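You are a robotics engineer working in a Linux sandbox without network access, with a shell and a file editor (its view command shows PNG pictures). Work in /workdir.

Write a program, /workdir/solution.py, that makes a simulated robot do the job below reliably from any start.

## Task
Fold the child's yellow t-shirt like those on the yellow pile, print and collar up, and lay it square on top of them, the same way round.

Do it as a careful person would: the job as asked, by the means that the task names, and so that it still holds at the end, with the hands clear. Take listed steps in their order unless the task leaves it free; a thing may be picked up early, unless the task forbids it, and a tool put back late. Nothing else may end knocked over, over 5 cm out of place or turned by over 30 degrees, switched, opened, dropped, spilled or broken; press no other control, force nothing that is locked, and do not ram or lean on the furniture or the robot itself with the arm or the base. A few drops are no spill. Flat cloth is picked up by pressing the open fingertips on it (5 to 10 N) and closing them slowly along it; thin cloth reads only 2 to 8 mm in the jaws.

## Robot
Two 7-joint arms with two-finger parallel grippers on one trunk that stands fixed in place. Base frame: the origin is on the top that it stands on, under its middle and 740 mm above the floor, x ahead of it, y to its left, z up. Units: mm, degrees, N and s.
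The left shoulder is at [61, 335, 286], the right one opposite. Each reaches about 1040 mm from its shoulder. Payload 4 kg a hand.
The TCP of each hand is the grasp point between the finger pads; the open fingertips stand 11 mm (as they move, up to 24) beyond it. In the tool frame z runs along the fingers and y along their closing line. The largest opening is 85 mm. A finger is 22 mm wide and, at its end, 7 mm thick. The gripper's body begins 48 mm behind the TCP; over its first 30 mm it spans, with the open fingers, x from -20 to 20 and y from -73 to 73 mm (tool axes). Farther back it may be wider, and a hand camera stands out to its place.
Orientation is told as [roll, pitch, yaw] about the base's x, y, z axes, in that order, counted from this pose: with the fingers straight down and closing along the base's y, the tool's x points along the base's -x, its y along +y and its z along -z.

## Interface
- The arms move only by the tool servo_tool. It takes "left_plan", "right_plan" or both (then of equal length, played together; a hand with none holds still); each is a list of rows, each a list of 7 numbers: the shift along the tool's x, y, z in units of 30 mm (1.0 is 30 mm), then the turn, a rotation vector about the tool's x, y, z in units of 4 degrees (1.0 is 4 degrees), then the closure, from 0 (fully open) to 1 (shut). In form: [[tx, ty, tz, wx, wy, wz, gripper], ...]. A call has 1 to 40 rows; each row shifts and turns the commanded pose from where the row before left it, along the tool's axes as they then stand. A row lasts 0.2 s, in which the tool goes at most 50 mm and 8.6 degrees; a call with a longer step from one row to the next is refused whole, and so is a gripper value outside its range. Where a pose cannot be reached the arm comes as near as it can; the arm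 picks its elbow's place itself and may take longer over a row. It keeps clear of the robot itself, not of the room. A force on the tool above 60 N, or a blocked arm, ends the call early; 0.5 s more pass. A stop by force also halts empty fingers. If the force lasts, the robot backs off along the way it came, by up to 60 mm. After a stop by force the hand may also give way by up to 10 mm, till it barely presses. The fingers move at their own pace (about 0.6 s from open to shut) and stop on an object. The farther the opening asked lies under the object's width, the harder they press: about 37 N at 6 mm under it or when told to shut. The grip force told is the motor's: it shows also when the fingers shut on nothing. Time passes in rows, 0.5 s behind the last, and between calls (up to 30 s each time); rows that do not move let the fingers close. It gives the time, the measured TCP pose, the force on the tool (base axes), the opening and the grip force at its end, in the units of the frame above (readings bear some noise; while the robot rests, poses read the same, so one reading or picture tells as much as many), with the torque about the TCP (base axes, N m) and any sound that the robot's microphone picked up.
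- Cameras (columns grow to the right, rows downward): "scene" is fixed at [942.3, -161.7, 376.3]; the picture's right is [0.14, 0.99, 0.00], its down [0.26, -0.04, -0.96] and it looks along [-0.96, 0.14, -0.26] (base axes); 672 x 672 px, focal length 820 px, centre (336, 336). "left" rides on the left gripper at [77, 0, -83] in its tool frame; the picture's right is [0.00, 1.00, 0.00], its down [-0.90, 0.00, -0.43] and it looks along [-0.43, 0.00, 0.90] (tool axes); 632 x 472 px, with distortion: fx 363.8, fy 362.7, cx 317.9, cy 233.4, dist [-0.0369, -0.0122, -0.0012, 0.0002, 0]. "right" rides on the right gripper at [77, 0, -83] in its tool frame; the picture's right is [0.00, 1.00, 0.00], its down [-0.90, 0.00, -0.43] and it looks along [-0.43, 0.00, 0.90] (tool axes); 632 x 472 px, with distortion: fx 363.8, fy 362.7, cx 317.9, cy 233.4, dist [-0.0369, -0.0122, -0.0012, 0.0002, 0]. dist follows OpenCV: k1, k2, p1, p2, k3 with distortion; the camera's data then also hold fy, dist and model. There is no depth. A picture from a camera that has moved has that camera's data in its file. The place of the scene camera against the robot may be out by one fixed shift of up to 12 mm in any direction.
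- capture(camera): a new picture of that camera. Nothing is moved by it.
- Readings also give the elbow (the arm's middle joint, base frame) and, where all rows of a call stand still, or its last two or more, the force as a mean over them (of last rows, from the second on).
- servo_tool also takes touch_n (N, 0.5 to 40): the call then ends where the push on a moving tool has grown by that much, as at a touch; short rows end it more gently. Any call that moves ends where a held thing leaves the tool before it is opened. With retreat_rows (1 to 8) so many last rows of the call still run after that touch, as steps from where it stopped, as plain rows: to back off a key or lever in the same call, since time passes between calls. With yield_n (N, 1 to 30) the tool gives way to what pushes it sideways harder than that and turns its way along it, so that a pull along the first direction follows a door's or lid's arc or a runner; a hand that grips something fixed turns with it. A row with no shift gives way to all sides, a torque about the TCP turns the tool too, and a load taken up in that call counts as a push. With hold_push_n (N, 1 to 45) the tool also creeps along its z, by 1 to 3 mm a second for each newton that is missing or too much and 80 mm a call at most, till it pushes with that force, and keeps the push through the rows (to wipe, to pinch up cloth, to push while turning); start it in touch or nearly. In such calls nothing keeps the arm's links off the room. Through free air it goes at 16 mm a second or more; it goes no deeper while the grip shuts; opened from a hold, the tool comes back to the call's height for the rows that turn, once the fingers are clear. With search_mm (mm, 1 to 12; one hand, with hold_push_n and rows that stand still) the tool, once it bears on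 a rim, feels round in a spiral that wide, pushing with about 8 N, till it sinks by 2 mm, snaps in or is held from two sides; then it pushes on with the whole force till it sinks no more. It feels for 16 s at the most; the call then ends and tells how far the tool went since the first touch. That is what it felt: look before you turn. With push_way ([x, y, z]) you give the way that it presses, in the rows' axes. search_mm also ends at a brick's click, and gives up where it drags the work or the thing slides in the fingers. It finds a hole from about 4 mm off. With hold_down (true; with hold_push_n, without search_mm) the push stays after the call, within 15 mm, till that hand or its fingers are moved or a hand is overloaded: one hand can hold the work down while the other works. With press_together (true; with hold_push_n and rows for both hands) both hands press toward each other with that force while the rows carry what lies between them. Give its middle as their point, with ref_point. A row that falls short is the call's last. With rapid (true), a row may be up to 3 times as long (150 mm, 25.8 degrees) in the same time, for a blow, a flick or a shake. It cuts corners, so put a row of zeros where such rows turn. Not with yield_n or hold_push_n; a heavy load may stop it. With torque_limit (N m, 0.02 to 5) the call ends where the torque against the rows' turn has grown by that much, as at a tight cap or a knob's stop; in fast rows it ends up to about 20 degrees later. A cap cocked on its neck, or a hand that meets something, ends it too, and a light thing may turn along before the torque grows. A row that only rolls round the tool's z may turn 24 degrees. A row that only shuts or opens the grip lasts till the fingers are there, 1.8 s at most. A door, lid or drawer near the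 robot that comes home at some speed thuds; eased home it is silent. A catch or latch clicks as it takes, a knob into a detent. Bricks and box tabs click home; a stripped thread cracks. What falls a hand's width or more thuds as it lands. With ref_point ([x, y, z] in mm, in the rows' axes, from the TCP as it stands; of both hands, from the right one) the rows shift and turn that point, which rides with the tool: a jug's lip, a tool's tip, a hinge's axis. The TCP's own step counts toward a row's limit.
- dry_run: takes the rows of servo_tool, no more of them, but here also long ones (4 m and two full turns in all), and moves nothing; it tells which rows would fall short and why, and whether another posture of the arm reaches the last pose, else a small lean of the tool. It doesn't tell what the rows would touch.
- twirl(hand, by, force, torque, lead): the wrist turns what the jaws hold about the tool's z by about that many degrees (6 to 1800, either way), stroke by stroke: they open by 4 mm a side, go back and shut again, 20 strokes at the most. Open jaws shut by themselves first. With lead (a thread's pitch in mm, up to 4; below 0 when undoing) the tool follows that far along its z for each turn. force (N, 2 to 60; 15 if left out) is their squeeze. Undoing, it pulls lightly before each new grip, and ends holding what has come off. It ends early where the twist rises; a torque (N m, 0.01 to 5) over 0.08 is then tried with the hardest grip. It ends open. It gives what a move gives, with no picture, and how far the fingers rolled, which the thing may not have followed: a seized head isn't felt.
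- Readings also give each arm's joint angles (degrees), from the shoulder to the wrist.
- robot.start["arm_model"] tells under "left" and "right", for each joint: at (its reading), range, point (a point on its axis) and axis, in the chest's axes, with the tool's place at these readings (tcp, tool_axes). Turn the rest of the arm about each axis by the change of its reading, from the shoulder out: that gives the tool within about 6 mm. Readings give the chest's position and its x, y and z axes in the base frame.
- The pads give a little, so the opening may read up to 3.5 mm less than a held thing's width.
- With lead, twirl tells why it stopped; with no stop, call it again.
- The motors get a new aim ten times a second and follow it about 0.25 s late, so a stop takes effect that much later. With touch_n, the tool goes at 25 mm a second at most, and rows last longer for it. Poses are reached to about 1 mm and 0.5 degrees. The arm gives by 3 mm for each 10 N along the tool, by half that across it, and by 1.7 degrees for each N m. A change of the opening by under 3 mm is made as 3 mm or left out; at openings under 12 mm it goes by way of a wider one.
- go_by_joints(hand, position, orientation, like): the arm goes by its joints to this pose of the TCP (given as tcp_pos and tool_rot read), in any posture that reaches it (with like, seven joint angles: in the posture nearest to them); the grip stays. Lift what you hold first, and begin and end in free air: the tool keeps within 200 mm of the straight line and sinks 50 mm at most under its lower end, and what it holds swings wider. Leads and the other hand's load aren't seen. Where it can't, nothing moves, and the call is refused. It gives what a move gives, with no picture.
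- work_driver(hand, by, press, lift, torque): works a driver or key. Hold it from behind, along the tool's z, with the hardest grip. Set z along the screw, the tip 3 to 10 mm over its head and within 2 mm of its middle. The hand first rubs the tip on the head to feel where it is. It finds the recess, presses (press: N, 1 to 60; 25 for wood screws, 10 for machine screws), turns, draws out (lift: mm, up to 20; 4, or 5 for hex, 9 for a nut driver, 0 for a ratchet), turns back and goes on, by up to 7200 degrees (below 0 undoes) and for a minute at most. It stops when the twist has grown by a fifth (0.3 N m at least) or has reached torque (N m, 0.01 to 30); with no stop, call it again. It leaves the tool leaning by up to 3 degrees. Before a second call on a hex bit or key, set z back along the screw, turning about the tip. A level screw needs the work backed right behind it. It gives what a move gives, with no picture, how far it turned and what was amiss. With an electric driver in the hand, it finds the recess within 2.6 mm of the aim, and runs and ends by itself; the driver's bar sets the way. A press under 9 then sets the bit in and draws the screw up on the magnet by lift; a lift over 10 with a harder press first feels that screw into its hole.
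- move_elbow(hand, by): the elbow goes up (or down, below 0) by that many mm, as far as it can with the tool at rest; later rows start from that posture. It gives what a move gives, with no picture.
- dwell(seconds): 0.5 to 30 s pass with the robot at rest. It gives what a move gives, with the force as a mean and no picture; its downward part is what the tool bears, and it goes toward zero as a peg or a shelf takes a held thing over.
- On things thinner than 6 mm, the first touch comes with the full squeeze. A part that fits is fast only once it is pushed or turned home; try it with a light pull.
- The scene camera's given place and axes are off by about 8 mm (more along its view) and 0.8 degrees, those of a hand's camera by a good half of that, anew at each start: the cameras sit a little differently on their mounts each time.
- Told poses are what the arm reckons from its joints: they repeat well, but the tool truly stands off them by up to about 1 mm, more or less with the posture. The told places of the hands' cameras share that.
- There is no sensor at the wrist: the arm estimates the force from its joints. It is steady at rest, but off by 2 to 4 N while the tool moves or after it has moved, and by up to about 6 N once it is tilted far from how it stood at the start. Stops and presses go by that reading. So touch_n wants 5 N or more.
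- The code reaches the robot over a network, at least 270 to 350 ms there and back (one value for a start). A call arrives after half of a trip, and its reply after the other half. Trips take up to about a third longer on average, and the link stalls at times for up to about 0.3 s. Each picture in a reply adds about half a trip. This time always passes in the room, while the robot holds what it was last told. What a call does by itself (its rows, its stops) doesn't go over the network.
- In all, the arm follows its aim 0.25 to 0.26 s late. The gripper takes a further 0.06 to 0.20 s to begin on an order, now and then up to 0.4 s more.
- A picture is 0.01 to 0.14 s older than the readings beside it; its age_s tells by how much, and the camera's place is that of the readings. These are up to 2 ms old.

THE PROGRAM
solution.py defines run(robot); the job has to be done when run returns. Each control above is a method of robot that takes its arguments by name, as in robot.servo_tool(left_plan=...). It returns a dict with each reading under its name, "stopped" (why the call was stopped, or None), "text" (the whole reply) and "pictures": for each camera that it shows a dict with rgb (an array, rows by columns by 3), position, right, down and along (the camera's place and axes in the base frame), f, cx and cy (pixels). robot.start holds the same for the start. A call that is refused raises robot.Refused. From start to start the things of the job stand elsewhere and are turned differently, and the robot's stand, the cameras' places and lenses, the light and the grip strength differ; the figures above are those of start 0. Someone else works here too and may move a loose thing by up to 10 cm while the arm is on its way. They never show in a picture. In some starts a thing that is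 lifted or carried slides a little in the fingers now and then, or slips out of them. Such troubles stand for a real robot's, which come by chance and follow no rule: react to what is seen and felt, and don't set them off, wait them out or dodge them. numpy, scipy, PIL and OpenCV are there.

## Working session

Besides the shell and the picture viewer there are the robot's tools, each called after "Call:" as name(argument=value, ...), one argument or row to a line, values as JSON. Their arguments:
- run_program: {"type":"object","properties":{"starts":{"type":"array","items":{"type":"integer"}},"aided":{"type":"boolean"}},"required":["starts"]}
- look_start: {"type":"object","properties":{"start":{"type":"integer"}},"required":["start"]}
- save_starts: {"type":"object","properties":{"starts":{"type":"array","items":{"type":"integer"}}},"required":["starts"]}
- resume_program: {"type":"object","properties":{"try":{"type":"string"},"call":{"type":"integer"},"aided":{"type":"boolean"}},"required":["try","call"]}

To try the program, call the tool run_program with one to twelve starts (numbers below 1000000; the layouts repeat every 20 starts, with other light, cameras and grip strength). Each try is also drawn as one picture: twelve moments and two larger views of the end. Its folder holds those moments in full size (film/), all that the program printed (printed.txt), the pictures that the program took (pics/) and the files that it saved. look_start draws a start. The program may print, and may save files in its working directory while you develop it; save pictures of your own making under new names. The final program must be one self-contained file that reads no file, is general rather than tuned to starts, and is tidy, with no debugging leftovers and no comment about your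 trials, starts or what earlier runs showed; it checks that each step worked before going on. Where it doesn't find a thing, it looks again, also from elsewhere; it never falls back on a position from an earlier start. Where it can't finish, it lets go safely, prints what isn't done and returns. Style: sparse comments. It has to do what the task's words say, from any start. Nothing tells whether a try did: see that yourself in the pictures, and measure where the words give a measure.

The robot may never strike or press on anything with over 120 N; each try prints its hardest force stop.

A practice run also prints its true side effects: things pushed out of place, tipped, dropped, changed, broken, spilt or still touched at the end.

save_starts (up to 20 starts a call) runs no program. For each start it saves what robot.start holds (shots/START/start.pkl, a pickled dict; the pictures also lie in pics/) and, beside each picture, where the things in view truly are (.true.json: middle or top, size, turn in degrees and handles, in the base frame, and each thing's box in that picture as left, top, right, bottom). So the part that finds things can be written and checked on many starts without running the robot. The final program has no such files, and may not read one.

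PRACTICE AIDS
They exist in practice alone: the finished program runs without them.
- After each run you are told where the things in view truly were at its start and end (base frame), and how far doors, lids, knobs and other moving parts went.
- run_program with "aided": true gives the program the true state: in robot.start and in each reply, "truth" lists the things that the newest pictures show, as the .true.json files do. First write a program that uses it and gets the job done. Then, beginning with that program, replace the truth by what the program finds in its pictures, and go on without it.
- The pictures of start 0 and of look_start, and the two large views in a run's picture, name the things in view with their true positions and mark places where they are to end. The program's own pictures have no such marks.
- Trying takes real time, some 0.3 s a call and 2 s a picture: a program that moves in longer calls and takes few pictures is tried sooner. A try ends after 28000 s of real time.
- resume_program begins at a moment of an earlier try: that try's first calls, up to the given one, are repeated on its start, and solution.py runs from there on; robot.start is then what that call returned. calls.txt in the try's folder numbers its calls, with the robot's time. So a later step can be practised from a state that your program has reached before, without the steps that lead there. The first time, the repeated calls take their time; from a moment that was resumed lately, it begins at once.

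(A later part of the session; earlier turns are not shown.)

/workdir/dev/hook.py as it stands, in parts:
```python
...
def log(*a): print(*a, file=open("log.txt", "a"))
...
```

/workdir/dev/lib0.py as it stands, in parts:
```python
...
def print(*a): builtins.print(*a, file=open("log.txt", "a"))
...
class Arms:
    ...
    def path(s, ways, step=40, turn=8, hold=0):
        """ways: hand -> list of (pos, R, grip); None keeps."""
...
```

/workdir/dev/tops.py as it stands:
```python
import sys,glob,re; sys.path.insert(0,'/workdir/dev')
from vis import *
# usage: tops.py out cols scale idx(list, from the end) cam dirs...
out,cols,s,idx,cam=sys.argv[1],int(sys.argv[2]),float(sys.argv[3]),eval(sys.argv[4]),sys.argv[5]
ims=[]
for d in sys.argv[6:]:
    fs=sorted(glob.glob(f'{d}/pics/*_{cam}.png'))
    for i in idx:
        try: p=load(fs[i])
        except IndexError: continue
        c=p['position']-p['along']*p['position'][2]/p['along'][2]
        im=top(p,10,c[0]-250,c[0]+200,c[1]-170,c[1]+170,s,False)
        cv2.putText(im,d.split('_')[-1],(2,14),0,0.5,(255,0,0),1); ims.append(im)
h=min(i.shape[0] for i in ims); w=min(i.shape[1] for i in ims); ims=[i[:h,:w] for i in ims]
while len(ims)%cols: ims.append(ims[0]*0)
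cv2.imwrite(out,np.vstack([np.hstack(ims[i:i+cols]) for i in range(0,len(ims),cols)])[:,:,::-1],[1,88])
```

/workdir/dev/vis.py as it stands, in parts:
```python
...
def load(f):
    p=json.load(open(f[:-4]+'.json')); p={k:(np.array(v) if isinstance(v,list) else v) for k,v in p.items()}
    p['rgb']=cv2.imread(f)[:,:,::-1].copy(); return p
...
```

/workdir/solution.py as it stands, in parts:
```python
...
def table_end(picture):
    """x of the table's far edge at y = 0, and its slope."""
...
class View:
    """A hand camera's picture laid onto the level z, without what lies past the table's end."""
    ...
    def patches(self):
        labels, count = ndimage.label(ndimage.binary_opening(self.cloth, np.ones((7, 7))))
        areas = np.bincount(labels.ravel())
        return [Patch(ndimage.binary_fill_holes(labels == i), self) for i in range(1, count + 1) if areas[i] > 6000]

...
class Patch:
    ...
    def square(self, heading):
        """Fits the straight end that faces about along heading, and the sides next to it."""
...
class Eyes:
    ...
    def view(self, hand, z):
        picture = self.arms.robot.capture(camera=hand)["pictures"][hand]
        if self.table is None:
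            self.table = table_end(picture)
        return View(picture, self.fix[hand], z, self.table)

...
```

Call:
run_program(
  starts=[0,1,2,4,10,11,12,13,14,15,16,19],
  aided=true,
)

```text
start 0: the program ran to its end; ended at 206 s after 86 calls; force stops 0; side effects: none; picture: runs/013_start0/film.png
truly, at the start (base frame, mm): yellow t-shirt middle [255.0, -40.0, 2.0], its own corners (two of the hem, then the upper outer ends) [[460.0, 111.0, 2.0], [460.0, -191.0, 3.0], [154.0, -270.0, 3.0], [154.0, 190.0, 3.0]], the middle of its top edge [75.0, -40.0, 2.0], 100% lying open; folded yellow t-shirt middle [367.0, 256.0, 30.0], turned 89.0 degrees; folded yellow t-shirt middle [372.0, 250.0, 10.0], turned 86.0 degrees
truly, at the end (base frame, mm): yellow t-shirt middle [372.0, 253.0, 52.0], its own corners (two of the hem, then the upper outer ends) [[282.0, 205.0, 46.0], [290.0, 298.0, 49.0], [319.0, 213.0, 54.0], [332.0, 295.0, 50.0]], the middle of its top edge [270.0, 248.0, 44.0], 30% lying open; folded yellow t-shirt middle [367.0, 256.0, 30.0], turned 89.0 degrees; folded yellow t-shirt middle [372.0, 250.0, 10.0], turned 86.0 degrees; indigo packet middle [265.0, -560.0, 11.0], turned 98.0 degrees; brown mailer right inner wall middle [338.0, -673.0, 2.0], turned to 0.0 degrees (shut 90.0, open 0.0); brown mailer right wall top middle [338.0, -708.0, 2.0], turned to 0.0 degrees (shut 90.0, open 0.0)
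truly, parts that move: brown mailer right inner wall turns from 90 (shut) to 0 (open) degrees: 0 at the start, 0 to 0 on the way, 0 at the end; brown mailer right wall top turns from 90 (shut) to 0 (open) degrees: 0 at the start, 0 to 0 on the way, 0 at the end
The shirt lies folded on the pile.

start 1: the program ran to its end; ended at 213 s after 87 calls; force stops 0; side effects: none; picture: runs/013_start1/film.png
truly, at the start (base frame, mm): yellow t-shirt middle [315.0, -4.0, 2.0], its own corners (two of the hem, then the upper outer ends) [[518.0, 150.0, 2.0], [523.0, -151.0, 3.0], [218.0, -236.0, 3.0], [210.0, 224.0, 3.0]], the middle of its top edge [135.0, -7.0, 2.0], 100% lying open; folded yellow t-shirt middle [305.0, 425.0, 30.0], turned 76.0 degrees; folded yellow t-shirt middle [310.0, 418.0, 10.0], turned 73.0 degrees
truly, at the end (base frame, mm): yellow t-shirt middle [313.0, 424.0, 52.0], its own corners (two of the hem, then the upper outer ends) [[222.0, 413.0, 47.0], [248.0, 483.0, 46.0], [261.0, 388.0, 55.0], [286.0, 476.0, 57.0]], the middle of its top edge [211.0, 450.0, 42.0], 30% lying open; folded yellow t-shirt middle [306.0, 425.0, 30.0], turned 76.0 degrees; folded yellow t-shirt middle [310.0, 418.0, 10.0], turned 73.0 degrees; indigo packet middle [315.0, -460.0, 11.0], turned 98.0 degrees; brown mailer right inner wall middle [388.0, -573.0, 2.0], turned to 0.0 degrees (shut 90.0, open 0.0); brown mailer right wall top middle [388.0, -608.0, 2.0], turned to 0.0 degrees (shut 90.0, open 0.0); brown mailer right outer wall middle [388.0, -644.0, 2.0], turned to -0.0 degrees (shut 90.0, open 0.0); brown mailer right front ear middle [476.0, -655.0, 2.0], turned to -0.0 degrees (shut 90.0, open 0.0); brown mailer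 right back ear middle [300.0, -655.0, 2.0], turned to 0.0 degrees (shut 90.0, open 0.0)
truly, parts that move: brown mailer right inner wall turns from 90 (shut) to 0 (open) degrees: 0 at the start, 0 to 0 on the way, 0 at the end; brown mailer right wall top turns from 90 (shut) to 0 (open) degrees: 0 at the start, 0 to 0 on the way, 0 at the end; brown mailer right outer wall turns from 90 (shut) to 0 (open) degrees: -0 at the start, -0 to -0 on the way, -0 at the end; brown mailer right front ear turns from 90 (shut) to 0 (open) degrees: -0 at the start, -0 to -0 on the way, -0 at the end; brown mailer right back ear turns from 90 (shut) to 0 (open) degrees: 0 at the start, 0 to 0 on the way, 0 at the end
The shirt lies folded on the pile.

start 2: the program ran to its end; ended at 272 s after 113 calls; force stops 0; side effects: none; picture: runs/013_start2/film.png
truly, at the start (base frame, mm): yellow t-shirt middle [255.0, 10.0, 2.0], its own corners (two of the hem, then the upper outer ends) [[460.0, 161.0, 2.0], [460.0, -141.0, 3.0], [154.0, -220.0, 3.0], [154.0, 240.0, 3.0]], the middle of its top edge [75.0, 10.0, 2.0], 100% lying open; folded yellow t-shirt middle [357.0, 339.0, 30.0], turned 88.0 degrees; folded yellow t-shirt middle [363.0, 333.0, 10.0], turned 85.0 degrees
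truly, at the end (base frame, mm): yellow t-shirt middle [355.0, 352.0, 50.0], its own corners (two of the hem, then the upper outer ends) [[390.0, 243.0, 56.0], [246.0, 273.0, 15.0], [295.0, 301.0, 42.0], [319.0, 339.0, 49.0]], the middle of its top edge [354.0, 265.0, 47.0], 34% lying open; folded yellow t-shirt middle [357.0, 339.0, 30.0], turned 88.0 degrees; folded yellow t-shirt middle [363.0, 333.0, 10.0], turned 85.0 degrees; indigo packet middle [265.0, -510.0, 11.0], turned 98.0 degrees; brown mailer right inner wall middle [338.0, -623.0, 2.0], turned to 0.0 degrees (shut 90.0, open 0.0); brown mailer right wall top middle [338.0, -658.0, 2.0], turned to 0.0 degrees (shut 90.0, open 0.0); brown mailer right front ear middle [426.0, -705.0, 2.0], turned to -0.0 degrees (shut 90.0, open 0.0); brown mailer right outer wall middle [338.0, -694.0, 2.0], turned to -0.0 degrees (shut 90.0, open 0.0)
truly, parts that move: brown mailer right inner wall turns from 90 (shut) to 0 (open) degrees: 0 at the start, 0 to 0 on the way, 0 at the end; brown mailer right wall top turns from 90 (shut) to 0 (open) degrees: 0 at the start, 0 to 0 on the way, 0 at the end; brown mailer right front ear turns from 90 (shut) to 0 (open) degrees: -0 at the start, -0 to -0 on the way, -0 at the end; brown mailer right outer wall turns from 90 (shut) to 0 (open) degrees: -0 at the start, -0 to -0 on the way, -0 at the end
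While laying it on the pile: the fingers did not catch the cloth's edge.
Not done: the shirt is not folded square on the pile, as the shirt lies on the pile, but 41 mm past its edge.

start 4: the program ran to its end; ended at 205 s after 86 calls; force stops 0; side effects: none; picture: runs/013_start4/film.png
truly, at the start (base frame, mm): yellow t-shirt middle [255.0, 10.0, 2.0], its own corners (two of the hem, then the upper outer ends) [[460.0, 161.0, 2.0], [460.0, -141.0, 3.0], [154.0, -220.0, 3.0], [154.0, 240.0, 3.0]], the middle of its top edge [75.0, 10.0, 2.0], 100% lying open; folded yellow t-shirt middle [361.0, 334.0, 30.0], turned 98.0 degrees; folded yellow t-shirt middle [368.0, 329.0, 10.0], turned 96.0 degrees
truly, at the end (base frame, mm): yellow t-shirt middle [374.0, 336.0, 52.0], its own corners (two of the hem, then the upper outer ends) [[291.0, 291.0, 49.0], [287.0, 352.0, 51.0], [344.0, 290.0, 59.0], [324.0, 377.0, 50.0]], the middle of its top edge [272.0, 322.0, 42.0], 28% lying open; indigo packet middle [265.0, -510.0, 11.0], turned 98.0 degrees; brown mailer right inner wall middle [338.0, -623.0, 2.0], turned to 0.0 degrees (shut 90.0, open 0.0); brown mailer right wall top middle [338.0, -658.0, 2.0], turned to 0.0 degrees (shut 90.0, open 0.0); brown mailer right front ear middle [426.0, -705.0, 2.0], turned to -0.0 degrees (shut 90.0, open 0.0); brown mailer right outer wall middle [338.0, -694.0, 2.0], turned to -0.0 degrees (shut 90.0, open 0.0)
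truly, parts that move: brown mailer right inner wall turns from 90 (shut) to 0 (open) degrees: 0 at the start, 0 to 0 on the way, 0 at the end; brown mailer right wall top turns from 90 (shut) to 0 (open) degrees: 0 at the start, 0 to 0 on the way, 0 at the end; brown mailer right front ear turns from 90 (shut) to 0 (open) degrees: -0 at the start, -0 to -0 on the way, -0 at the end; brown mailer right outer wall turns from 90 (shut) to 0 (open) degrees: -0 at the start, -0 to -0 on the way, -0 at the end
The shirt lies folded on the pile.

start 10: the program ran to its end; ended at 212 s after 87 calls; force stops 0; side effects: none; picture: runs/013_start10/film.png
truly, at the start (base frame, mm): yellow t-shirt middle [255.0, 60.0, 2.0], its own corners (two of the hem, then the upper outer ends) [[460.0, 211.0, 2.0], [460.0, -91.0, 3.0], [154.0, -170.0, 3.0], [154.0, 290.0, 3.0]], the middle of its top edge [75.0, 60.0, 2.0], 100% lying open; folded yellow t-shirt middle [304.0, 421.0, 30.0], turned 74.0 degrees; folded yellow t-shirt middle [308.0, 414.0, 10.0], turned 71.0 degrees
truly, at the end (base frame, mm): yellow t-shirt middle [307.0, 423.0, 52.0], its own corners (two of the hem, then the upper outer ends) [[226.0, 406.0, 46.0], [254.0, 482.0, 51.0], [256.0, 394.0, 56.0], [275.0, 476.0, 58.0]], the middle of its top edge [204.0, 456.0, 32.0], 30% lying open; folded yellow t-shirt middle [304.0, 421.0, 30.0], turned 74.0 degrees; folded yellow t-shirt middle [308.0, 414.0, 10.0], turned 71.0 degrees; indigo packet middle [265.0, -460.0, 11.0], turned 98.0 degrees; brown mailer right inner wall middle [338.0, -573.0, 2.0], turned to 0.0 degrees (shut 90.0, open 0.0); brown mailer right wall top middle [338.0, -608.0, 2.0], turned to 0.0 degrees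 (shut 90.0, open 0.0); brown mailer right front ear middle [426.0, -655.0, 2.0], turned to -0.0 degrees (shut 90.0, open 0.0); brown mailer right outer wall middle [338.0, -644.0, 2.0], turned to -0.0 degrees (shut 90.0, open 0.0); brown mailer right back ear middle [250.0, -655.0, 2.0], turned to 0.0 degrees (shut 90.0, open 0.0)
truly, parts that move: brown mailer right inner wall turns from 90 (shut) to 0 (open) degrees: 0 at the start, 0 to 0 on the way, 0 at the end; brown mailer right wall top turns from 90 (shut) to 0 (open) degrees: 0 at the start, 0 to 0 on the way, 0 at the end; brown mailer right front ear turns from 90 (shut) to 0 (open) degrees: -0 at the start, -0 to -0 on the way, -0 at the end; brown mailer right outer wall turns from 90 (shut) to 0 (open) degrees: -0 at the start, -0 to -0 on the way, -0 at the end; brown mailer right back ear turns from 90 (shut) to 0 (open) degrees: 0 at the start, 0 to 0 on the way, 0 at the end
The shirt lies folded on the pile.

start 11: the program ran to its end; ended at 260 s after 89 calls; force stops 0; side effects: none; picture: runs/013_start11/film.png
truly, at the start (base frame, mm): yellow t-shirt middle [255.0, 110.0, 2.0], its own corners (two of the hem, then the upper outer ends) [[460.0, 261.0, 2.0], [460.0, -41.0, 3.0], [154.0, -120.0, 3.0], [154.0, 340.0, 3.0]], the middle of its top edge [75.0, 110.0, 2.0], 100% lying open; folded yellow t-shirt middle [351.0, 400.0, 30.0], turned 93.0 degrees; folded yellow t-shirt middle [357.0, 394.0, 10.0], turned 90.0 degrees
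truly, at the end (base frame, mm): yellow t-shirt middle [408.0, 3.0, 11.0], its own corners (two of the hem, then the upper outer ends) [[419.0, 93.0, 4.0], [360.0, 80.0, 5.0], [442.0, 33.0, 5.0], [366.0, 34.0, 9.0]], the middle of its top edge [412.0, 97.0, 2.0], 27% lying open; folded yellow t-shirt middle [351.0, 400.0, 30.0], turned 93.0 degrees; folded yellow t-shirt middle [357.0, 394.0, 10.0], turned 90.0 degrees; indigo packet middle [265.0, -410.0, 11.0], turned 98.0 degrees; brown mailer right inner wall middle [338.0, -523.0, 2.0], turned to 0.0 degrees (shut 90.0, open 0.0); brown mailer right wall top middle [338.0, -558.0, 2.0], turned to 0.0 degrees (shut 90.0, open 0.0); brown mailer right front ear middle [426.0, -605.0, 2.0], turned to -0.0 degrees (shut 90.0, open 0.0); brown mailer right outer wall middle [338.0, -594.0, 2.0], turned to -0.0 degrees (shut 90.0, open 0.0); brown mailer right back ear middle [250.0, -605.0, 2.0], turned to 0.0 degrees (shut 90.0, open 0.0); brown mailer front wall middle [427.0, -720.0, 2.0], turned to 0.0 degrees (shut 90.0, open 0.0); brown mailer middle [338.0, -720.0, 2.0], turned 90.0 degrees
truly, parts that move: brown mailer right inner wall turns from 90 (shut) to 0 (open) degrees: 0 at the start, 0 to 0 on the way, 0 at the end; brown mailer right front ear turns from 90 (shut) to 0 (open) degrees: -0 at the start, -0 to -0 on the way, -0 at the end; brown mailer right outer wall turns from 90 (shut) to 0 (open) degrees: -0 at the start, -0 to -0 on the way, -0 at the end; brown mailer front wall turns from 90 (shut) to 0 (open) degrees: 0 at the start, 0 to 0 on the way, 0 at the end; brown mailer right wall top turns from 90 (shut) to 0 (open) degrees: 0 at the start, 0 to 0 on the way, 0 at the end; brown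 mailer right back ear turns from 90 (shut) to 0 (open) degrees: 0 at the start, 0 to 0 on the way, 0 at the end
Not done: the shirt is not folded square on the pile, as turning the packet round did not work.

start 12: the program ran to its end; ended at 213 s after 89 calls; force stops 0; side effects: none; picture: runs/013_start12/film.png
truly, at the start (base frame, mm): yellow t-shirt middle [269.0, -92.0, 2.0], its own corners (two of the hem, then the upper outer ends) [[479.0, 52.0, 2.0], [469.0, -249.0, 3.0], [160.0, -318.0, 3.0], [176.0, 142.0, 3.0]], the middle of its top edge [89.0, -86.0, 2.0], 100% lying open; folded yellow t-shirt middle [358.0, 305.0, 30.0], turned 85.0 degrees; folded yellow t-shirt middle [364.0, 299.0, 10.0], turned 83.0 degrees; indigo packet middle [315.0, -560.0, 11.0], turned 98.0 degrees
truly, at the end (base frame, mm): yellow t-shirt middle [365.0, 306.0, 52.0], its own corners (two of the hem, then the upper outer ends) [[291.0, 289.0, 52.0], [292.0, 349.0, 48.0], [308.0, 272.0, 62.0], [337.0, 356.0, 50.0]], the middle of its top edge [256.0, 310.0, 39.0], 29% lying open; indigo packet middle [315.0, -560.0, 11.0], turned 98.0 degrees; brown mailer right inner wall middle [388.0, -673.0, 2.0], turned to 0.0 degrees (shut 90.0, open 0.0); brown mailer right wall top middle [388.0, -708.0, 2.0], turned to 0.0 degrees (shut 90.0, open 0.0)
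truly, parts that move: brown mailer right inner wall turns from 90 (shut) to 0 (open) degrees: 0 at the start, 0 to 0 on the way, 0 at the end; brown mailer right wall top turns from 90 (shut) to 0 (open) degrees: 0 at the start, 0 to 0 on the way, 0 at the end
The shirt lies folded on the pile.

start 13: the program ran to its end; ended at 212 s after 84 calls; force stops 0; side effects: none; picture: runs/013_start13/film.png
truly, at the start (base frame, mm): yellow t-shirt middle [305.0, 10.0, 2.0], its own corners (two of the hem, then the upper outer ends) [[510.0, 161.0, 2.0], [510.0, -141.0, 3.0], [204.0, -220.0, 3.0], [204.0, 240.0, 3.0]], the middle of its top edge [125.0, 10.0, 2.0], 100% lying open; folded yellow t-shirt middle [395.0, 359.0, 30.0], turned 73.0 degrees; folded yellow t-shirt middle [399.0, 352.0, 10.0], turned 71.0 degrees
truly, at the end (base frame, mm): yellow t-shirt middle [401.0, 357.0, 52.0], its own corners (two of the hem, then the upper outer ends) [[314.0, 347.0, 49.0], [340.0, 413.0, 49.0], [354.0, 336.0, 55.0], [367.0, 407.0, 53.0]], the middle of its top edge [303.0, 396.0, 41.0], 29% lying open; folded yellow t-shirt middle [396.0, 359.0, 30.0], turned 73.0 degrees; folded yellow t-shirt middle [400.0, 351.0, 10.0], turned 71.0 degrees; indigo packet middle [315.0, -510.0, 11.0], turned 98.0 degrees; brown mailer right inner wall middle [388.0, -623.0, 2.0], turned to 0.0 degrees (shut 90.0, open 0.0); brown mailer right wall top middle [388.0, -658.0, 2.0], turned to 0.0 degrees (shut 90.0, open 0.0); brown mailer right outer wall middle [388.0, -694.0, 2.0], turned to -0.0 degrees (shut 90.0, open 0.0); brown mailer right front ear middle [476.0, -705.0, 2.0], turned to -0.0 degrees (shut 90.0, open 0.0); brown mailer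 right back ear middle [300.0, -705.0, 2.0], turned to 0.0 degrees (shut 90.0, open 0.0)
truly, parts that move: brown mailer right inner wall turns from 90 (shut) to 0 (open) degrees: 0 at the start, 0 to 0 on the way, 0 at the end; brown mailer right wall top turns from 90 (shut) to 0 (open) degrees: 0 at the start, 0 to 0 on the way, 0 at the end; brown mailer right outer wall turns from 90 (shut) to 0 (open) degrees: -0 at the start, -0 to -0 on the way, -0 at the end; brown mailer right front ear turns from 90 (shut) to 0 (open) degrees: -0 at the start, -0 to -0 on the way, -0 at the end; brown mailer right back ear turns from 90 (shut) to 0 (open) degrees: 0 at the start, 0 to 0 on the way, 0 at the end
The shirt lies folded on the pile.

start 14: the program ran to its end; ended at 207 s after 84 calls; force stops 0; side effects: none; picture: runs/013_start14/film.png
truly, at the start (base frame, mm): yellow t-shirt middle [305.0, 10.0, 2.0], its own corners (two of the hem, then the upper outer ends) [[510.0, 161.0, 2.0], [510.0, -141.0, 3.0], [204.0, -220.0, 3.0], [204.0, 240.0, 3.0]], the middle of its top edge [125.0, 10.0, 2.0], 100% lying open; folded yellow t-shirt middle [410.0, 355.0, 30.0], turned 104.0 degrees; folded yellow t-shirt middle [417.0, 351.0, 10.0], turned 101.0 degrees
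truly, at the end (base frame, mm): yellow t-shirt middle [417.0, 361.0, 52.0], its own corners (two of the hem, then the upper outer ends) [[339.0, 301.0, 48.0], [330.0, 386.0, 50.0], [394.0, 309.0, 61.0], [376.0, 398.0, 52.0]], the middle of its top edge [314.0, 342.0, 42.0], 29% lying open; folded yellow t-shirt middle [410.0, 355.0, 30.0], turned 104.0 degrees; folded yellow t-shirt middle [417.0, 351.0, 10.0], turned 101.0 degrees; indigo packet middle [315.0, -510.0, 11.0], turned 98.0 degrees; brown mailer right inner wall middle [388.0, -623.0, 2.0], turned to 0.0 degrees (shut 90.0, open 0.0); brown mailer right wall top middle [388.0, -658.0, 2.0], turned to 0.0 degrees (shut 90.0, open 0.0); brown mailer right outer wall middle [388.0, -694.0, 2.0], turned to -0.0 degrees (shut 90.0, open 0.0); brown mailer right front ear middle [476.0, -705.0, 2.0], turned to -0.0 degrees (shut 90.0, open 0.0); brown mailer right back ear middle [300.0, -705.0, 2.0], turned to 0.0 degrees (shut 90.0, open 0.0)
truly, parts that move: brown mailer right inner wall turns from 90 (shut) to 0 (open) degrees: 0 at the start, 0 to 0 on the way, 0 at the end; brown mailer right wall top turns from 90 (shut) to 0 (open) degrees: 0 at the start, 0 to 0 on the way, 0 at the end; brown mailer right outer wall turns from 90 (shut) to 0 (open) degrees: -0 at the start, -0 to -0 on the way, -0 at the end; brown mailer right front ear turns from 90 (shut) to 0 (open) degrees: -0 at the start, -0 to -0 on the way, -0 at the end; brown mailer right back ear turns from 90 (shut) to 0 (open) degrees: 0 at the start, 0 to 0 on the way, 0 at the end
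The shirt lies folded on the pile.

start 15: the program ran to its end; ended at 208 s after 86 calls; force stops 0; side effects: none; picture: runs/013_start15/film.png
truly, at the start (base frame, mm): yellow t-shirt middle [255.0, 10.0, 2.0], its own corners (two of the hem, then the upper outer ends) [[460.0, 161.0, 2.0], [460.0, -141.0, 3.0], [154.0, -220.0, 3.0], [154.0, 240.0, 3.0]], the middle of its top edge [75.0, 10.0, 2.0], 100% lying open; folded yellow t-shirt middle [363.0, 282.0, 30.0], turned 100.0 degrees; folded yellow t-shirt middle [370.0, 277.0, 10.0], turned 98.0 degrees
truly, at the end (base frame, mm): yellow t-shirt middle [371.0, 289.0, 52.0], its own corners (two of the hem, then the upper outer ends) [[294.0, 242.0, 50.0], [283.0, 316.0, 50.0], [329.0, 243.0, 55.0], [323.0, 326.0, 50.0]], the middle of its top edge [271.0, 269.0, 43.0], 29% lying open; folded yellow t-shirt middle [364.0, 282.0, 30.0], turned 100.0 degrees; folded yellow t-shirt middle [370.0, 277.0, 10.0], turned 98.0 degrees; indigo packet middle [265.0, -510.0, 11.0], turned 98.0 degrees; brown mailer right inner wall middle [338.0, -623.0, 2.0], turned to 0.0 degrees (shut 90.0, open 0.0); brown mailer right wall top middle [338.0, -658.0, 2.0], turned to 0.0 degrees (shut 90.0, open 0.0); brown mailer right front ear middle [426.0, -705.0, 2.0], turned to -0.0 degrees (shut 90.0, open 0.0); brown mailer right outer wall middle [338.0, -694.0, 2.0], turned to -0.0 degrees (shut 90.0, open 0.0)
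truly, parts that move: brown mailer right inner wall turns from 90 (shut) to 0 (open) degrees: 0 at the start, 0 to 0 on the way, 0 at the end; brown mailer right wall top turns from 90 (shut) to 0 (open) degrees: 0 at the start, 0 to 0 on the way, 0 at the end; brown mailer right front ear turns from 90 (shut) to 0 (open) degrees: -0 at the start, -0 to -0 on the way, -0 at the end; brown mailer right outer wall turns from 90 (shut) to 0 (open) degrees: -0 at the start, -0 to -0 on the way, -0 at the end
The shirt lies folded on the pile.

start 16: the program ran to its end; ended at 209 s after 86 calls; force stops 0; side effects: none; picture: runs/013_start16/film.png
truly, at the start (base frame, mm): yellow t-shirt middle [305.0, 60.0, 2.0], its own corners (two of the hem, then the upper outer ends) [[510.0, 211.0, 2.0], [510.0, -91.0, 3.0], [204.0, -170.0, 3.0], [204.0, 290.0, 3.0]], the middle of its top edge [125.0, 60.0, 2.0], 100% lying open; folded yellow t-shirt middle [379.0, 393.0, 30.0], turned 86.0 degrees; folded yellow t-shirt middle [385.0, 387.0, 10.0], turned 84.0 degrees
truly, at the end (base frame, mm): yellow t-shirt middle [381.0, 401.0, 51.0], its own corners (two of the hem, then the upper outer ends) [[294.0, 383.0, 50.0], [306.0, 455.0, 50.0], [331.0, 368.0, 54.0], [350.0, 444.0, 51.0]], the middle of its top edge [281.0, 418.0, 40.0], 29% lying open; folded yellow t-shirt middle [380.0, 393.0, 30.0], turned 86.0 degrees; folded yellow t-shirt middle [385.0, 387.0, 10.0], turned 84.0 degrees; indigo packet middle [315.0, -460.0, 11.0], turned 98.0 degrees; brown mailer right inner wall middle [388.0, -573.0, 2.0], turned to 0.0 degrees (shut 90.0, open 0.0); brown mailer right wall top middle [388.0, -608.0, 2.0], turned to 0.0 degrees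 (shut 90.0, open 0.0); brown mailer right outer wall middle [388.0, -644.0, 2.0], turned to -0.0 degrees (shut 90.0, open 0.0); brown mailer right front ear middle [476.0, -655.0, 2.0], turned to -0.0 degrees (shut 90.0, open 0.0); brown mailer right back ear middle [300.0, -655.0, 2.0], turned to 0.0 degrees (shut 90.0, open 0.0); brown mailer right lid wing middle [211.0, -664.0, 2.0], turned to 0.0 degrees (shut 90.0, open 0.0)
truly, parts that move: brown mailer right lid wing turns from 90 (shut) to 0 (open) degrees: 0 at the start, 0 to 0 on the way, 0 at the end; brown mailer right inner wall turns from 90 (shut) to 0 (open) degrees: 0 at the start, 0 to 0 on the way, 0 at the end; brown mailer right wall top turns from 90 (shut) to 0 (open) degrees: 0 at the start, 0 to 0 on the way, 0 at the end; brown mailer right outer wall turns from 90 (shut) to 0 (open) degrees: -0 at the start, -0 to -0 on the way, -0 at the end; brown mailer right front ear turns from 90 (shut) to 0 (open) degrees: -0 at the start, -0 to -0 on the way, -0 at the end; brown mailer right back ear turns from 90 (shut) to 0 (open) degrees: 0 at the start, 0 to 0 on the way, 0 at the end
The shirt lies folded on the pile.

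start 19: the program ran to its end; ended at 205 s after 86 calls; force stops 0; side effects: none; picture: runs/013_start19/film.png
truly, at the start (base frame, mm): yellow t-shirt middle [255.0, -40.0, 2.0], its own corners (two of the hem, then the upper outer ends) [[460.0, 111.0, 2.0], [460.0, -191.0, 3.0], [154.0, -270.0, 3.0], [154.0, 190.0, 3.0]], the middle of its top edge [75.0, -40.0, 2.0], 100% lying open; folded yellow t-shirt middle [342.0, 262.0, 30.0], turned 99.0 degrees; folded yellow t-shirt middle [349.0, 257.0, 10.0], turned 97.0 degrees
truly, at the end (base frame, mm): yellow t-shirt middle [352.0, 268.0, 52.0], its own corners (two of the hem, then the upper outer ends) [[279.0, 217.0, 48.0], [268.0, 302.0, 45.0], [308.0, 223.0, 55.0], [310.0, 309.0, 55.0]], the middle of its top edge [246.0, 263.0, 42.0], 30% lying open; folded yellow t-shirt middle [342.0, 262.0, 30.0], turned 99.0 degrees; folded yellow t-shirt middle [349.0, 257.0, 10.0], turned 97.0 degrees; indigo packet middle [265.0, -560.0, 11.0], turned 98.0 degrees; brown mailer right inner wall middle [338.0, -673.0, 2.0], turned to 0.0 degrees (shut 90.0, open 0.0); brown mailer right wall top middle [338.0, -708.0, 2.0], turned to 0.0 degrees (shut 90.0, open 0.0)
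truly, parts that move: brown mailer right inner wall turns from 90 (shut) to 0 (open) degrees: 0 at the start, 0 to 0 on the way, 0 at the end; brown mailer right wall top turns from 90 (shut) to 0 (open) degrees: 0 at the start, 0 to 0 on the way, 0 at the end
The shirt lies folded on the pile.
```

```bash
cd /workdir; for s in 2 11; do echo == $s; grep -E "^SHIRT|^EDGES|^\[shut\]|^TOP|^BEYOND" -A0 runs/013_start$s/log.txt | grep -v '^--' | cut -c1-160; grep -A2 "\[shut\]" runs/013_start$s/log.txt | grep -o "w [0-9.]*" | tr '\n' ' '; echo; done; python dev/ends.py v/a.jpg 4 1.3 runs/013_start{0,1,2,4,10,12,13,14,15,16,19}; python dev/tops.py v/b.jpg 6 0.75 "[-9,-7,-6,-5,-3,-1]" right runs/013_start11 runs/013_start2
```

```text
== 2
SHIRT False [462.5   9.    0. ] -0.0 400 301 1.08
EDGES -1 [[-296.0, 238.0], [-20.0, 150.0]] 84
EDGES -1 [[-296.0, 238.0], [-20.0, 150.0]] 84
[shut] t=45.0 wall=111
SHIRT False [464.7  41.1   0. ] 0.9 399 239 1.04
EDGES -1 [[-211.0, 89.0], [-17.0, 83.0]] 84
EDGES 1 [[-297.0, 238.0], [-21.0, 151.0]] 84
EDGES 1 [[-297.0, 238.0], [-21.0, 151.0]] 84
[shut] t=70.4 wall=267
SHIRT False [465.3   7.7   0. ] 0.5 397 177 0.97
EDGES -1 [[-199.0, 90.0], [-17.0, 86.0]] 84
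EDGES 1 [[-217.0, 86.0], [-18.0, 86.0]] 84
[shut] t=98.1 wall=426
SHIRT True [463.6  16.8   0. ] 1.5 193 172 0.96
SHIRT True [412.4 -83.9   0. ] -88.5 181 162 0.96
SHIRT True [330.7 -13.3   0. ] 182.0 163 189 0.96
TOP 35.59418278189705
[shut] t=200.1 wall=1030
SHIRT True [331.3 -12.2   0. ] 183.1 164 189 0.96
TOP 38.79418278189704
[shut] t=241.2 wall=1170
BEYOND [11. 41. 15. 13.]
w 2.6 w 1.7 w 2.3 w 2.3 w 2.6 w 2.3 w 8.2 w 4.3 w 6.3 w 7.6 
== 11
SHIRT False [462.2 111.3   0. ] 0.2 400 301 1.08
EDGES -1 [[-296.0, 237.0], [-19.0, 151.0]] 83
EDGES -1 [[-296.0, 237.0], [-19.0, 151.0]] 83
[shut] t=66.7 wall=145
SHIRT False [464.5 147.2   0. ] 1.6 399 228 1.07
EDGES -1 [[-361.0, 91.0], [-20.0, 72.0]] 83
EDGES 1 [[-295.0, 238.0], [-19.0, 150.0]] 83
EDGES 1 [[-295.0, 238.0], [-19.0, 150.0]] 83
[shut] t=95.6 wall=308
SHIRT False [465.3 101.9   0. ] -1.5 396 160 1.01
EDGES -1 [[-361.0, 96.0], [-18.0, 77.0]] 83
EDGES 1 [[-357.0, 81.0], [-19.0, 76.0]] 83
[shut] t=122.6 wall=489
SHIRT True [462.9 103.8   0. ] 0.5 195 170 0.94
SHIRT True [405.6  89.3   0. ] 91.3 175 163 0.97
SHIRT True [407.7 -83.1   0. ] -88.8 194 165 0.94
SHIRT True [406.5  83.4   0. ] 89.4 176 166 0.96
w 3.2 w 1.5 w 2.0 w 2.4 w 2.4 w 2.4 
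```

View /workdir/v/a.jpg

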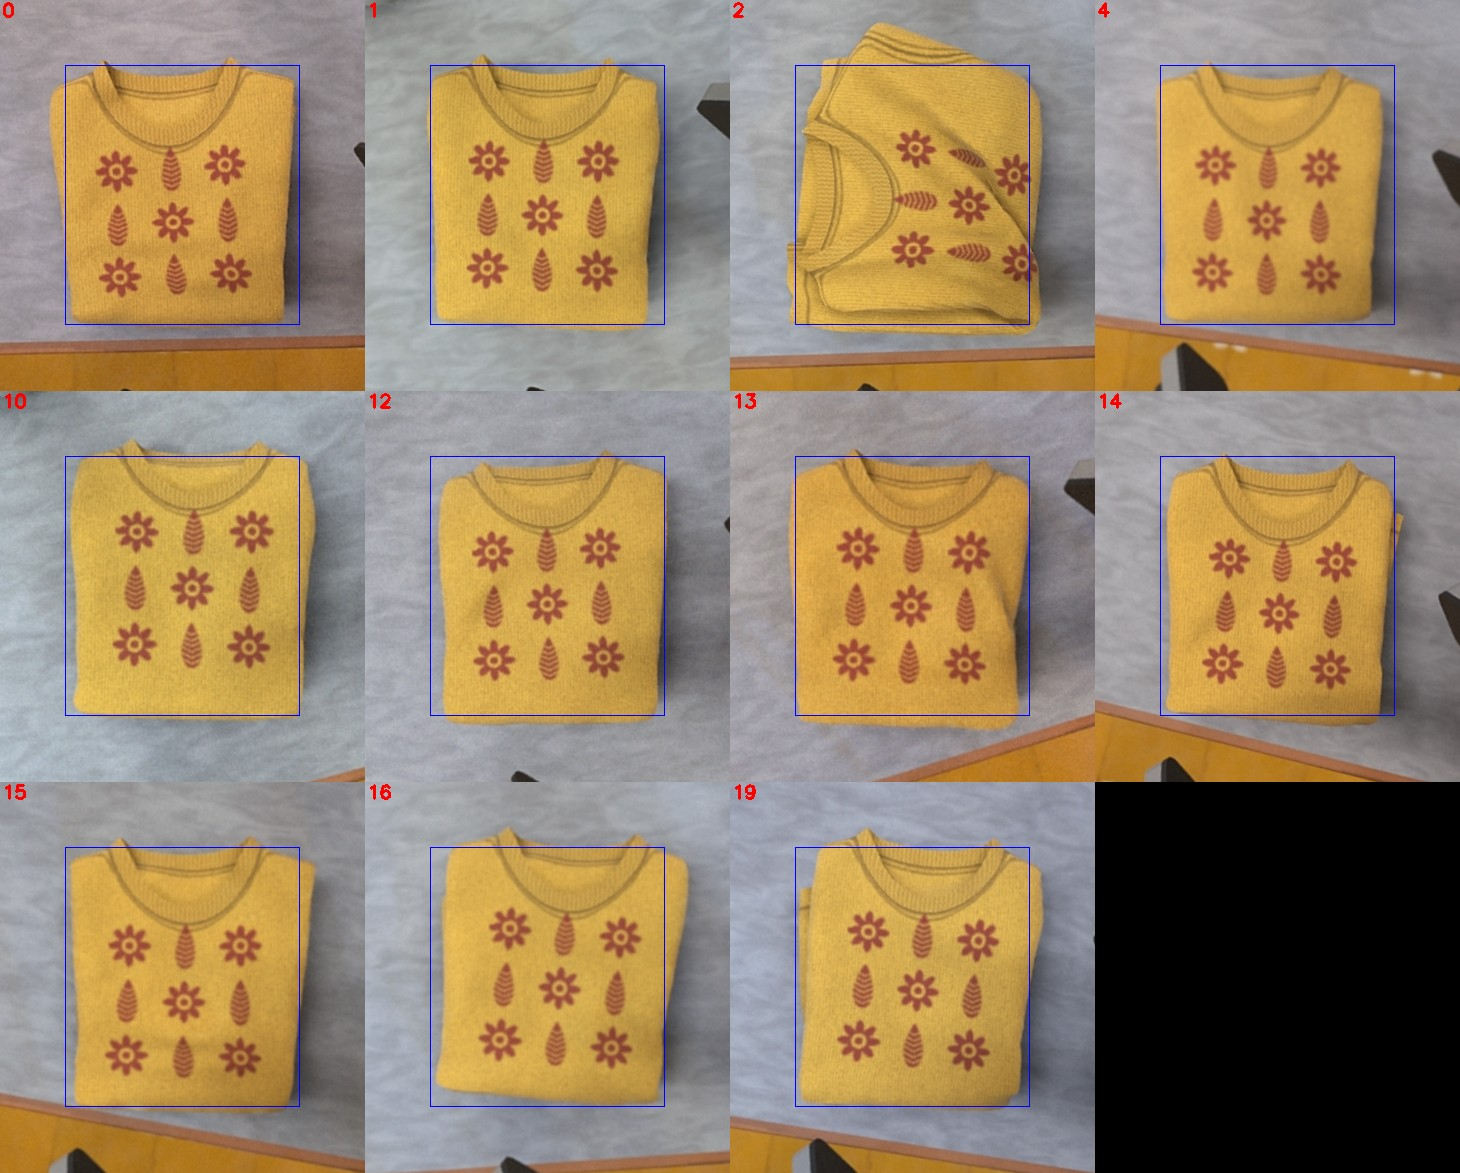

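View /workdir/v/b.jpg

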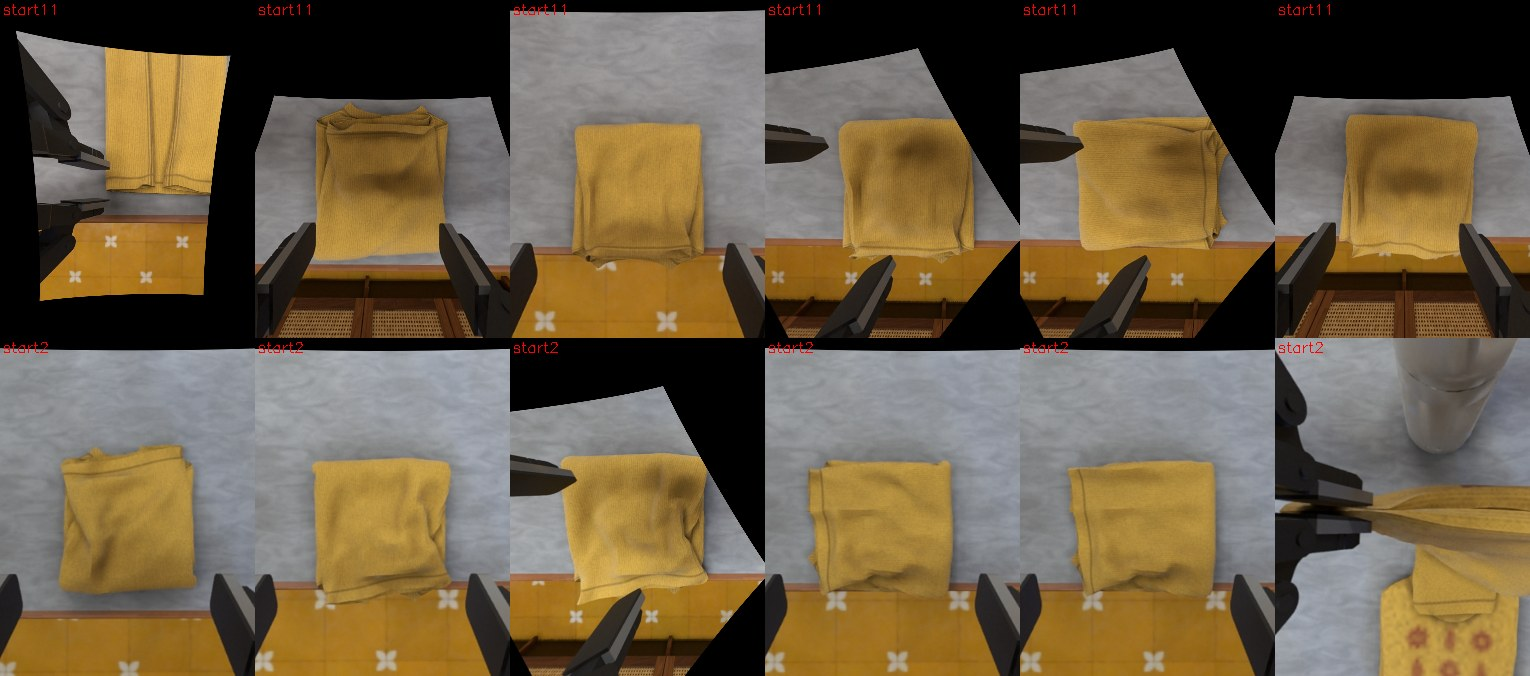

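```bash
cd /workdir && cat > dev/stages.py <<'E'
import sys,re,ast,numpy as np
# hem centre against neck, across the line from the middle to their mean; hem corner gap; hem corners' lag behind the neck
for d in sys.argv[1:]:
    out=[]; L=open(d+'/log.txt').read().splitlines(); yaw=0
    T=[(l.split(' ',2)[1],ast.literal_eval(l.split(' ',2)[2])) for l in L if l.startswith('T ')]
    k=next((i for i,(t,x) in enumerate(T) if t=='half'),0)
    for t,x in T[k:]:
        if t in('down','half'): continue
        c=np.array(x['own_corners']); n=np.array(x['neck']); m=np.array(x['centre']); h=c[:2].mean(0)
        u=(n+h)/2-m; u/=np.linalg.norm(u); v=c[0]-c[1]; v-=u*(u@v); v/=np.linalg.norm(v)
        out.append(f"{t[:4]} {(h-n)@v:+4.0f} g{np.linalg.norm(c[0]-c[1]):3.0f} l{(n-h)@u:3.0f}"+(f" z{x['top_z']:.0f}" if t=='end' else ''))
    w=re.findall(r' w ([\d.]+)',''.join(l for i,l in enumerate(L) if '[shut]' in L[i-1] or '[shut]' in L[i-2]))
    print(d.split('start')[-1].rjust(4),L[0][:50],' | '.join(out),w[-2:])
E
python dev/stages.py runs/013_start{0,1,4,10,12,13,14,15,16,19}
```

```text
   0 {'taper': 0} seen  -12 g 54 l  0 | spun  -11 g 53 l  2 | seen  -11 g 53 l  2 | shut  -10 g 56 l  2 | hang   -2 g 82 l 19 | laid   -4 g 92 l 16 | end   -3 g 93 l 16 z69 ['7.6', '6.8']
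   1 {} seen  -10 g 37 l 11 | spun   -6 g 37 l 11 | seen   -5 g 36 l 12 | shut   -6 g 38 l 11 | hang   +5 g 66 l 20 | laid   -3 g 74 l 25 | end   -4 g 75 l 24 z68 ['7.3', '8.4']
   4 {'taper': 10} seen  -23 g 46 l 12 | spun  -23 g 46 l 12 | seen  -23 g 46 l 12 | shut  -23 g 46 l 12 | hang   -2 g 56 l 20 | laid   +1 g 60 l 18 | end   +3 g 61 l 17 z69 ['8.1', '6.7']
  10 {} seen   -1 g 63 l 16 | spun   -0 g 65 l 17 | seen   -0 g 65 l 16 | shut   +0 g 65 l 17 | hang  +11 g 76 l 25 | laid   +0 g 81 l 40 | end   -0 g 81 l 40 z70 ['7.2', '8.5']
  12 {'taper': 10} seen  -21 g 60 l 20 | spun  -21 g 59 l 21 | seen  -21 g 59 l 21 | shut  -20 g 58 l 20 | hang  -15 g 62 l 33 | laid  -12 g 60 l 35 | end  -12 g 60 l 35 z72 ['7.2', '7.6']
  13 {'taper': 10} seen   -1 g 29 l 15 | spun   +0 g 29 l 17 | seen   +0 g 29 l 17 | shut   +0 g 31 l 16 | hang  +10 g 59 l 29 | laid   +7 g 71 l 28 | end   +7 g 71 l 29 z75 ['7.6', '8.1']
  14 {} seen   -1 g 56 l  6 | spun   +2 g 52 l  6 | seen   +2 g 51 l  7 | shut   +1 g 53 l  7 | hang   +2 g 78 l 21 | laid   +2 g 86 l 20 | end   +2 g 85 l 21 z70 ['6.8', '8.8']
  15 {} seen  -12 g 49 l  8 | spun  -11 g 50 l  9 | seen  -11 g 50 l  9 | shut  -11 g 52 l  9 | hang  -10 g 70 l 22 | laid  -11 g 76 l 22 | end   -7 g 75 l 19 z69 ['6.7', '6.7']
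  16 {} seen   -8 g 44 l  3 | spun   -8 g 45 l  4 | seen   -7 g 46 l  4 | shut   -8 g 48 l  4 | hang   -6 g 68 l 17 | laid   -5 g 73 l 19 | end   -5 g 73 l 19 z69 ['6.5', '7.2']
  19 {} seen  +12 g 42 l 12 | spun  +13 g 42 l 13 | seen  +13 g 43 l 13 | shut  +14 g 45 l 14 | hang   +3 g 74 l 24 | laid   +4 g 86 l 29 | end   +6 g 86 l 27 z69 ['6.8', '7.1']
```

```bash
cd /workdir && cat dev/t3.py | head -50; sed -n '/def find_again/,/def square/p' dev/main.py
```

```text
import sys,glob,time; sys.path.insert(0,'/workdir'); sys.path.insert(0,'/workdir/dev')
import solution as S, numpy as np
from vis import load
S.log=print
for d in ['010_start0','010_start6']:
    fs=sorted(glob.glob(f'/workdir/runs/{d}/pics/*_right.png'))
    tab=S.table_end(load(fs[1])); Z=np.zeros(6)
    big=lambda f,z,fix=Z: max(S.View(load(f),fix,z,tab).patches(),key=lambda p:p.area)
    t=time.time()
    fix=S.mount_error(big(fs[1],3),[big(fs[2],3),big(fs[3],3)],True)
    J=S.Job.__new__(S.Job); J.crease=83; J.half_width=150; J.full_length=398
    for i in (4,6,8):
        J.shirt=big(fs[i],3,fix).square(0); F=J.centre_line(); print(F.origin.round(),round(F.yaw,1), J.loose_edges(-1).keys(), J.loose_edges(1).keys())
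        t=time.time(); S.View(load(fs[i+1]),fix,3,tab).find_again(J.shirt); print(time.time()-t)
    print(big(fs[-4],13,fix).fold_heading(0), big(fs[-3],13,fix).fold_heading(180), big(fs[-3],13,fix).fold_heading(0))
    def find_again(self, patch):
        """The turn (about its middle) and shift that the patch has had since it was seen; None if it lies still."""
        steps = np.arange(-120, 121, 4)
        shifts = np.stack(np.meshgrid(steps, steps), -1).reshape(-1, 2)
        angles = np.arange(-30, 31, 3)

        def sample(mask, offset, angle):
            points = (patch.outline + offset * patch.normal - patch.middle)[::8] @ turn(UP, angle)[:2, :2].T
            cells = np.rint(points + patch.middle + shifts[:, None] - GRID_ORIGIN)
            return ndimage.map_coordinates(mask, np.moveaxis(cells, -1, 0), order=0)

        score = np.array([np.sum(sample(self.cloth, -8, t) & sample(self.grey, 8, t), 1) for t in angles])
        in_place = score[np.abs(angles) <= 3][:, np.linalg.norm(shifts, axis=1) < 7].max()
        best = np.argwhere(score >= 0.93 * score.max())
        log("DISP", in_place, score.max(), angles[best[:, 0]].mean().round(1), shifts[best[:, 1]].mean(0).round(1))
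        if in_place >= 0.7 * score.max():
            return None
        return np.median(angles[best[:, 0]]), np.median(shifts[best[:, 1]], 0)


class Patch:
    """A garment seen from above, with a frame in the middle of its straight end (hem or fold)."""

    def __init__(self, mask, view):
        contour = max(cv2.findContours(mask.astype(np.uint8), cv2.RETR_EXTERNAL, cv2.CHAIN_APPROX_NONE)[0], key=len)
        points = ndimage.gaussian_filter1d(contour[:, 0, ::-1].astype(float), 2, axis=0, mode="wrap") + GRID_ORIGIN
        tangent = np.roll(points, -5, 0) - np.roll(points, 5, 0)
        normal = tangent[:, ::-1] * [1, -1] / np.maximum(np.linalg.norm(tangent, axis=1), 1e-6)[:, None]
        self.view = view
        self.area = mask.sum()
        self.middle = GRID[mask].mean(0)
        self.normal = normal * np.sign(np.sum((points - self.middle) * normal))
        self.outline = points + 0.5 * self.normal
        self.print_points = GRID[view.printed & ndimage.binary_erosion(mask, iterations=12)]

    def outline_with(self, fix):
        """Where the outline lies if the camera sits on its mount as fix says."""
        view = self.view
        position, axes = camera_pose(view.picture, view.fix)
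        rays = (np.column_stack([self.outline, np.full(len(self.outline), view.z)]) - position) @ axes
        position, axes = camera_pose(view.picture, fix)
        rays = rays @ axes.T
        return (position + rays * (view.z - position[2]) / rays[:, 2:])[:, :2]

    def square(self, heading):
```

```bash
cd /workdir && cat > dev/t4.py <<'E'
import sys,glob,time; sys.path.insert(0,'/workdir'); sys.path.insert(0,'/workdir/dev')
import solution as S, numpy as np
from scipy import ndimage
from vis import load
from multiprocessing import Pool
S.log=lambda *a:None
def one(d):
    fs=sorted(glob.glob(f'{d}/pics/*_right.png')); tab=S.table_end(load(fs[1])); out=[]
    ps=[p for p in map(load,fs) if p['along'][2]<-0.99 and 290<p['position'][2]+0<400 and abs(p['right'][1])>0.99]
    ps=[(p,max(S.View(p,np.zeros(6),13,tab).patches(),key=lambda q:q.area)) for p in ps]
    ps=[q for p,q in ps if q.area<42000][:2]
    for q,head in zip(ps,(0,180)):
        g=np.log(q.view.image[...,1]+np.float32(5)); lines=ndimage.gaussian_laplace(g,1.5); e=[]
        for k in range(4):
            F=q.square(head+90*k).frame
            a,b=np.meshgrid(np.arange(-100,-8.),np.arange(-45,45.),indexing='ij')
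            P=F.origin[:2]+a[...,None]*F.a[:2]+b[...,None]*F.b[:2]-S.GRID_ORIGIN
            s=ndimage.map_coordinates(lines,np.moveaxis(P,-1,0),order=1)
            s=ndimage.uniform_filter1d(s,15,axis=1)
            e.append(np.median(s[45:].max(0))*1000)
        out.append(f"{head}: "+' '.join(f'{x:5.1f}' for x in e))
    return d.split('/')[-1]+'  '+'  |  '.join(out)
with Pool(4) as P: print('\n'.join(P.map(one,sorted(glob.glob('/workdir/runs/011_*')+glob.glob('/workdir/runs/013_*')))))
E
python dev/t4.py
```

```text
011_start1000  0:   2.0   1.6  15.8   2.7  |  180:   2.2   3.3   5.9   2.2
011_start1001  0:   1.8   2.7  23.2   1.9  |  180:   1.6   4.7  23.3   1.9
011_start1002  0:   2.9   2.2  20.9   2.5  |  180:   2.2   3.3  23.3   3.0
011_start1003  0:   1.8   3.7  29.3   1.8  |  180:   1.4   3.0   3.2   1.8
011_start1004  0:   2.0   3.8  29.8   2.7  |  180:   2.1   3.0   2.8   3.1
011_start1005  0:   2.1   1.6  26.0   2.2  |  180:   1.9   2.1  25.9   3.5
011_start1006  0:   2.7   3.0  32.8   5.1  |  180:   2.1   2.9  26.6   6.1
011_start1007  0:   2.3   2.5  28.6   3.7  |  180:   2.0   3.0  28.6   3.1
011_start1008  0:   2.3  14.3  24.3   4.9  |  180:   1.5   3.3  31.2   3.3
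011_start1009  0:   2.2   1.7  26.0   2.3  |  180:   2.0   2.2   3.4   1.6
011_start1010  0:   1.6   2.1  19.1   1.6  |  180:   1.0   3.3   2.2   2.6
011_start1018  0:   2.3   2.0  22.6   3.4  |  180:   1.8   2.9  25.8   2.5
013_start0  0:   1.9   2.6  22.7   2.5  |  180:  12.1  72.9   7.3  10.8
013_start1  0:   1.5   8.5  23.2   2.9  |  180:   1.2   5.7  23.4   2.0
013_start10  0:   2.9   2.7  30.9   2.3  |  180:   2.9   3.6  25.6   2.9
013_start11  0:   3.1   3.4  35.1  20.1  |  180:   1.8  12.8   3.1   3.3
013_start12  0:   2.3   2.3  35.8   5.8  |  180:   1.6   4.2  52.3   2.5
013_start13  0:   2.7   8.0  24.8   4.2  |  180:   2.1   4.2  24.4   4.0
013_start14  0:   2.7   2.3  27.6   2.8  |  180:   2.1   2.7  30.5   3.3
013_start15  0:   2.2   3.8  22.3   2.1  |  180:   2.1   2.4   3.4   2.8
013_start16  0:   1.8   3.1  23.5   2.6  |  180:   2.1   2.7  24.8   3.3
013_start19  0:   1.6   1.8  21.1   2.4  |  180:   1.4   1.8  16.9   1.5
013_start2  0:   2.4   1.9  23.2   9.4  |  180:   1.8   3.9   2.9  10.7
013_start4  0:   2.8   2.5  19.3   3.9  |  180:   2.4   6.1   2.4   2.4
```

```bash
cd /workdir && ls runs/013_start13/film runs/013_start13 | head -40; python -c "
from PIL import Image
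im=Image.open('runs/013_start13/film.png'); print(im.size)"
```

```text
runs/013_start13:
calls.txt
film
film.png
log.txt
pics
printed.txt
solution.py

runs/013_start13/film:
00_0s.png
01_15s.png
02_31s.png
03_46s.png
04_67s.png
05_79s.png
06_98s.png
07_116s.png
08_147s.png
09_166s.png
10_189s.png
11_212s.png
(1280, 1000)
```

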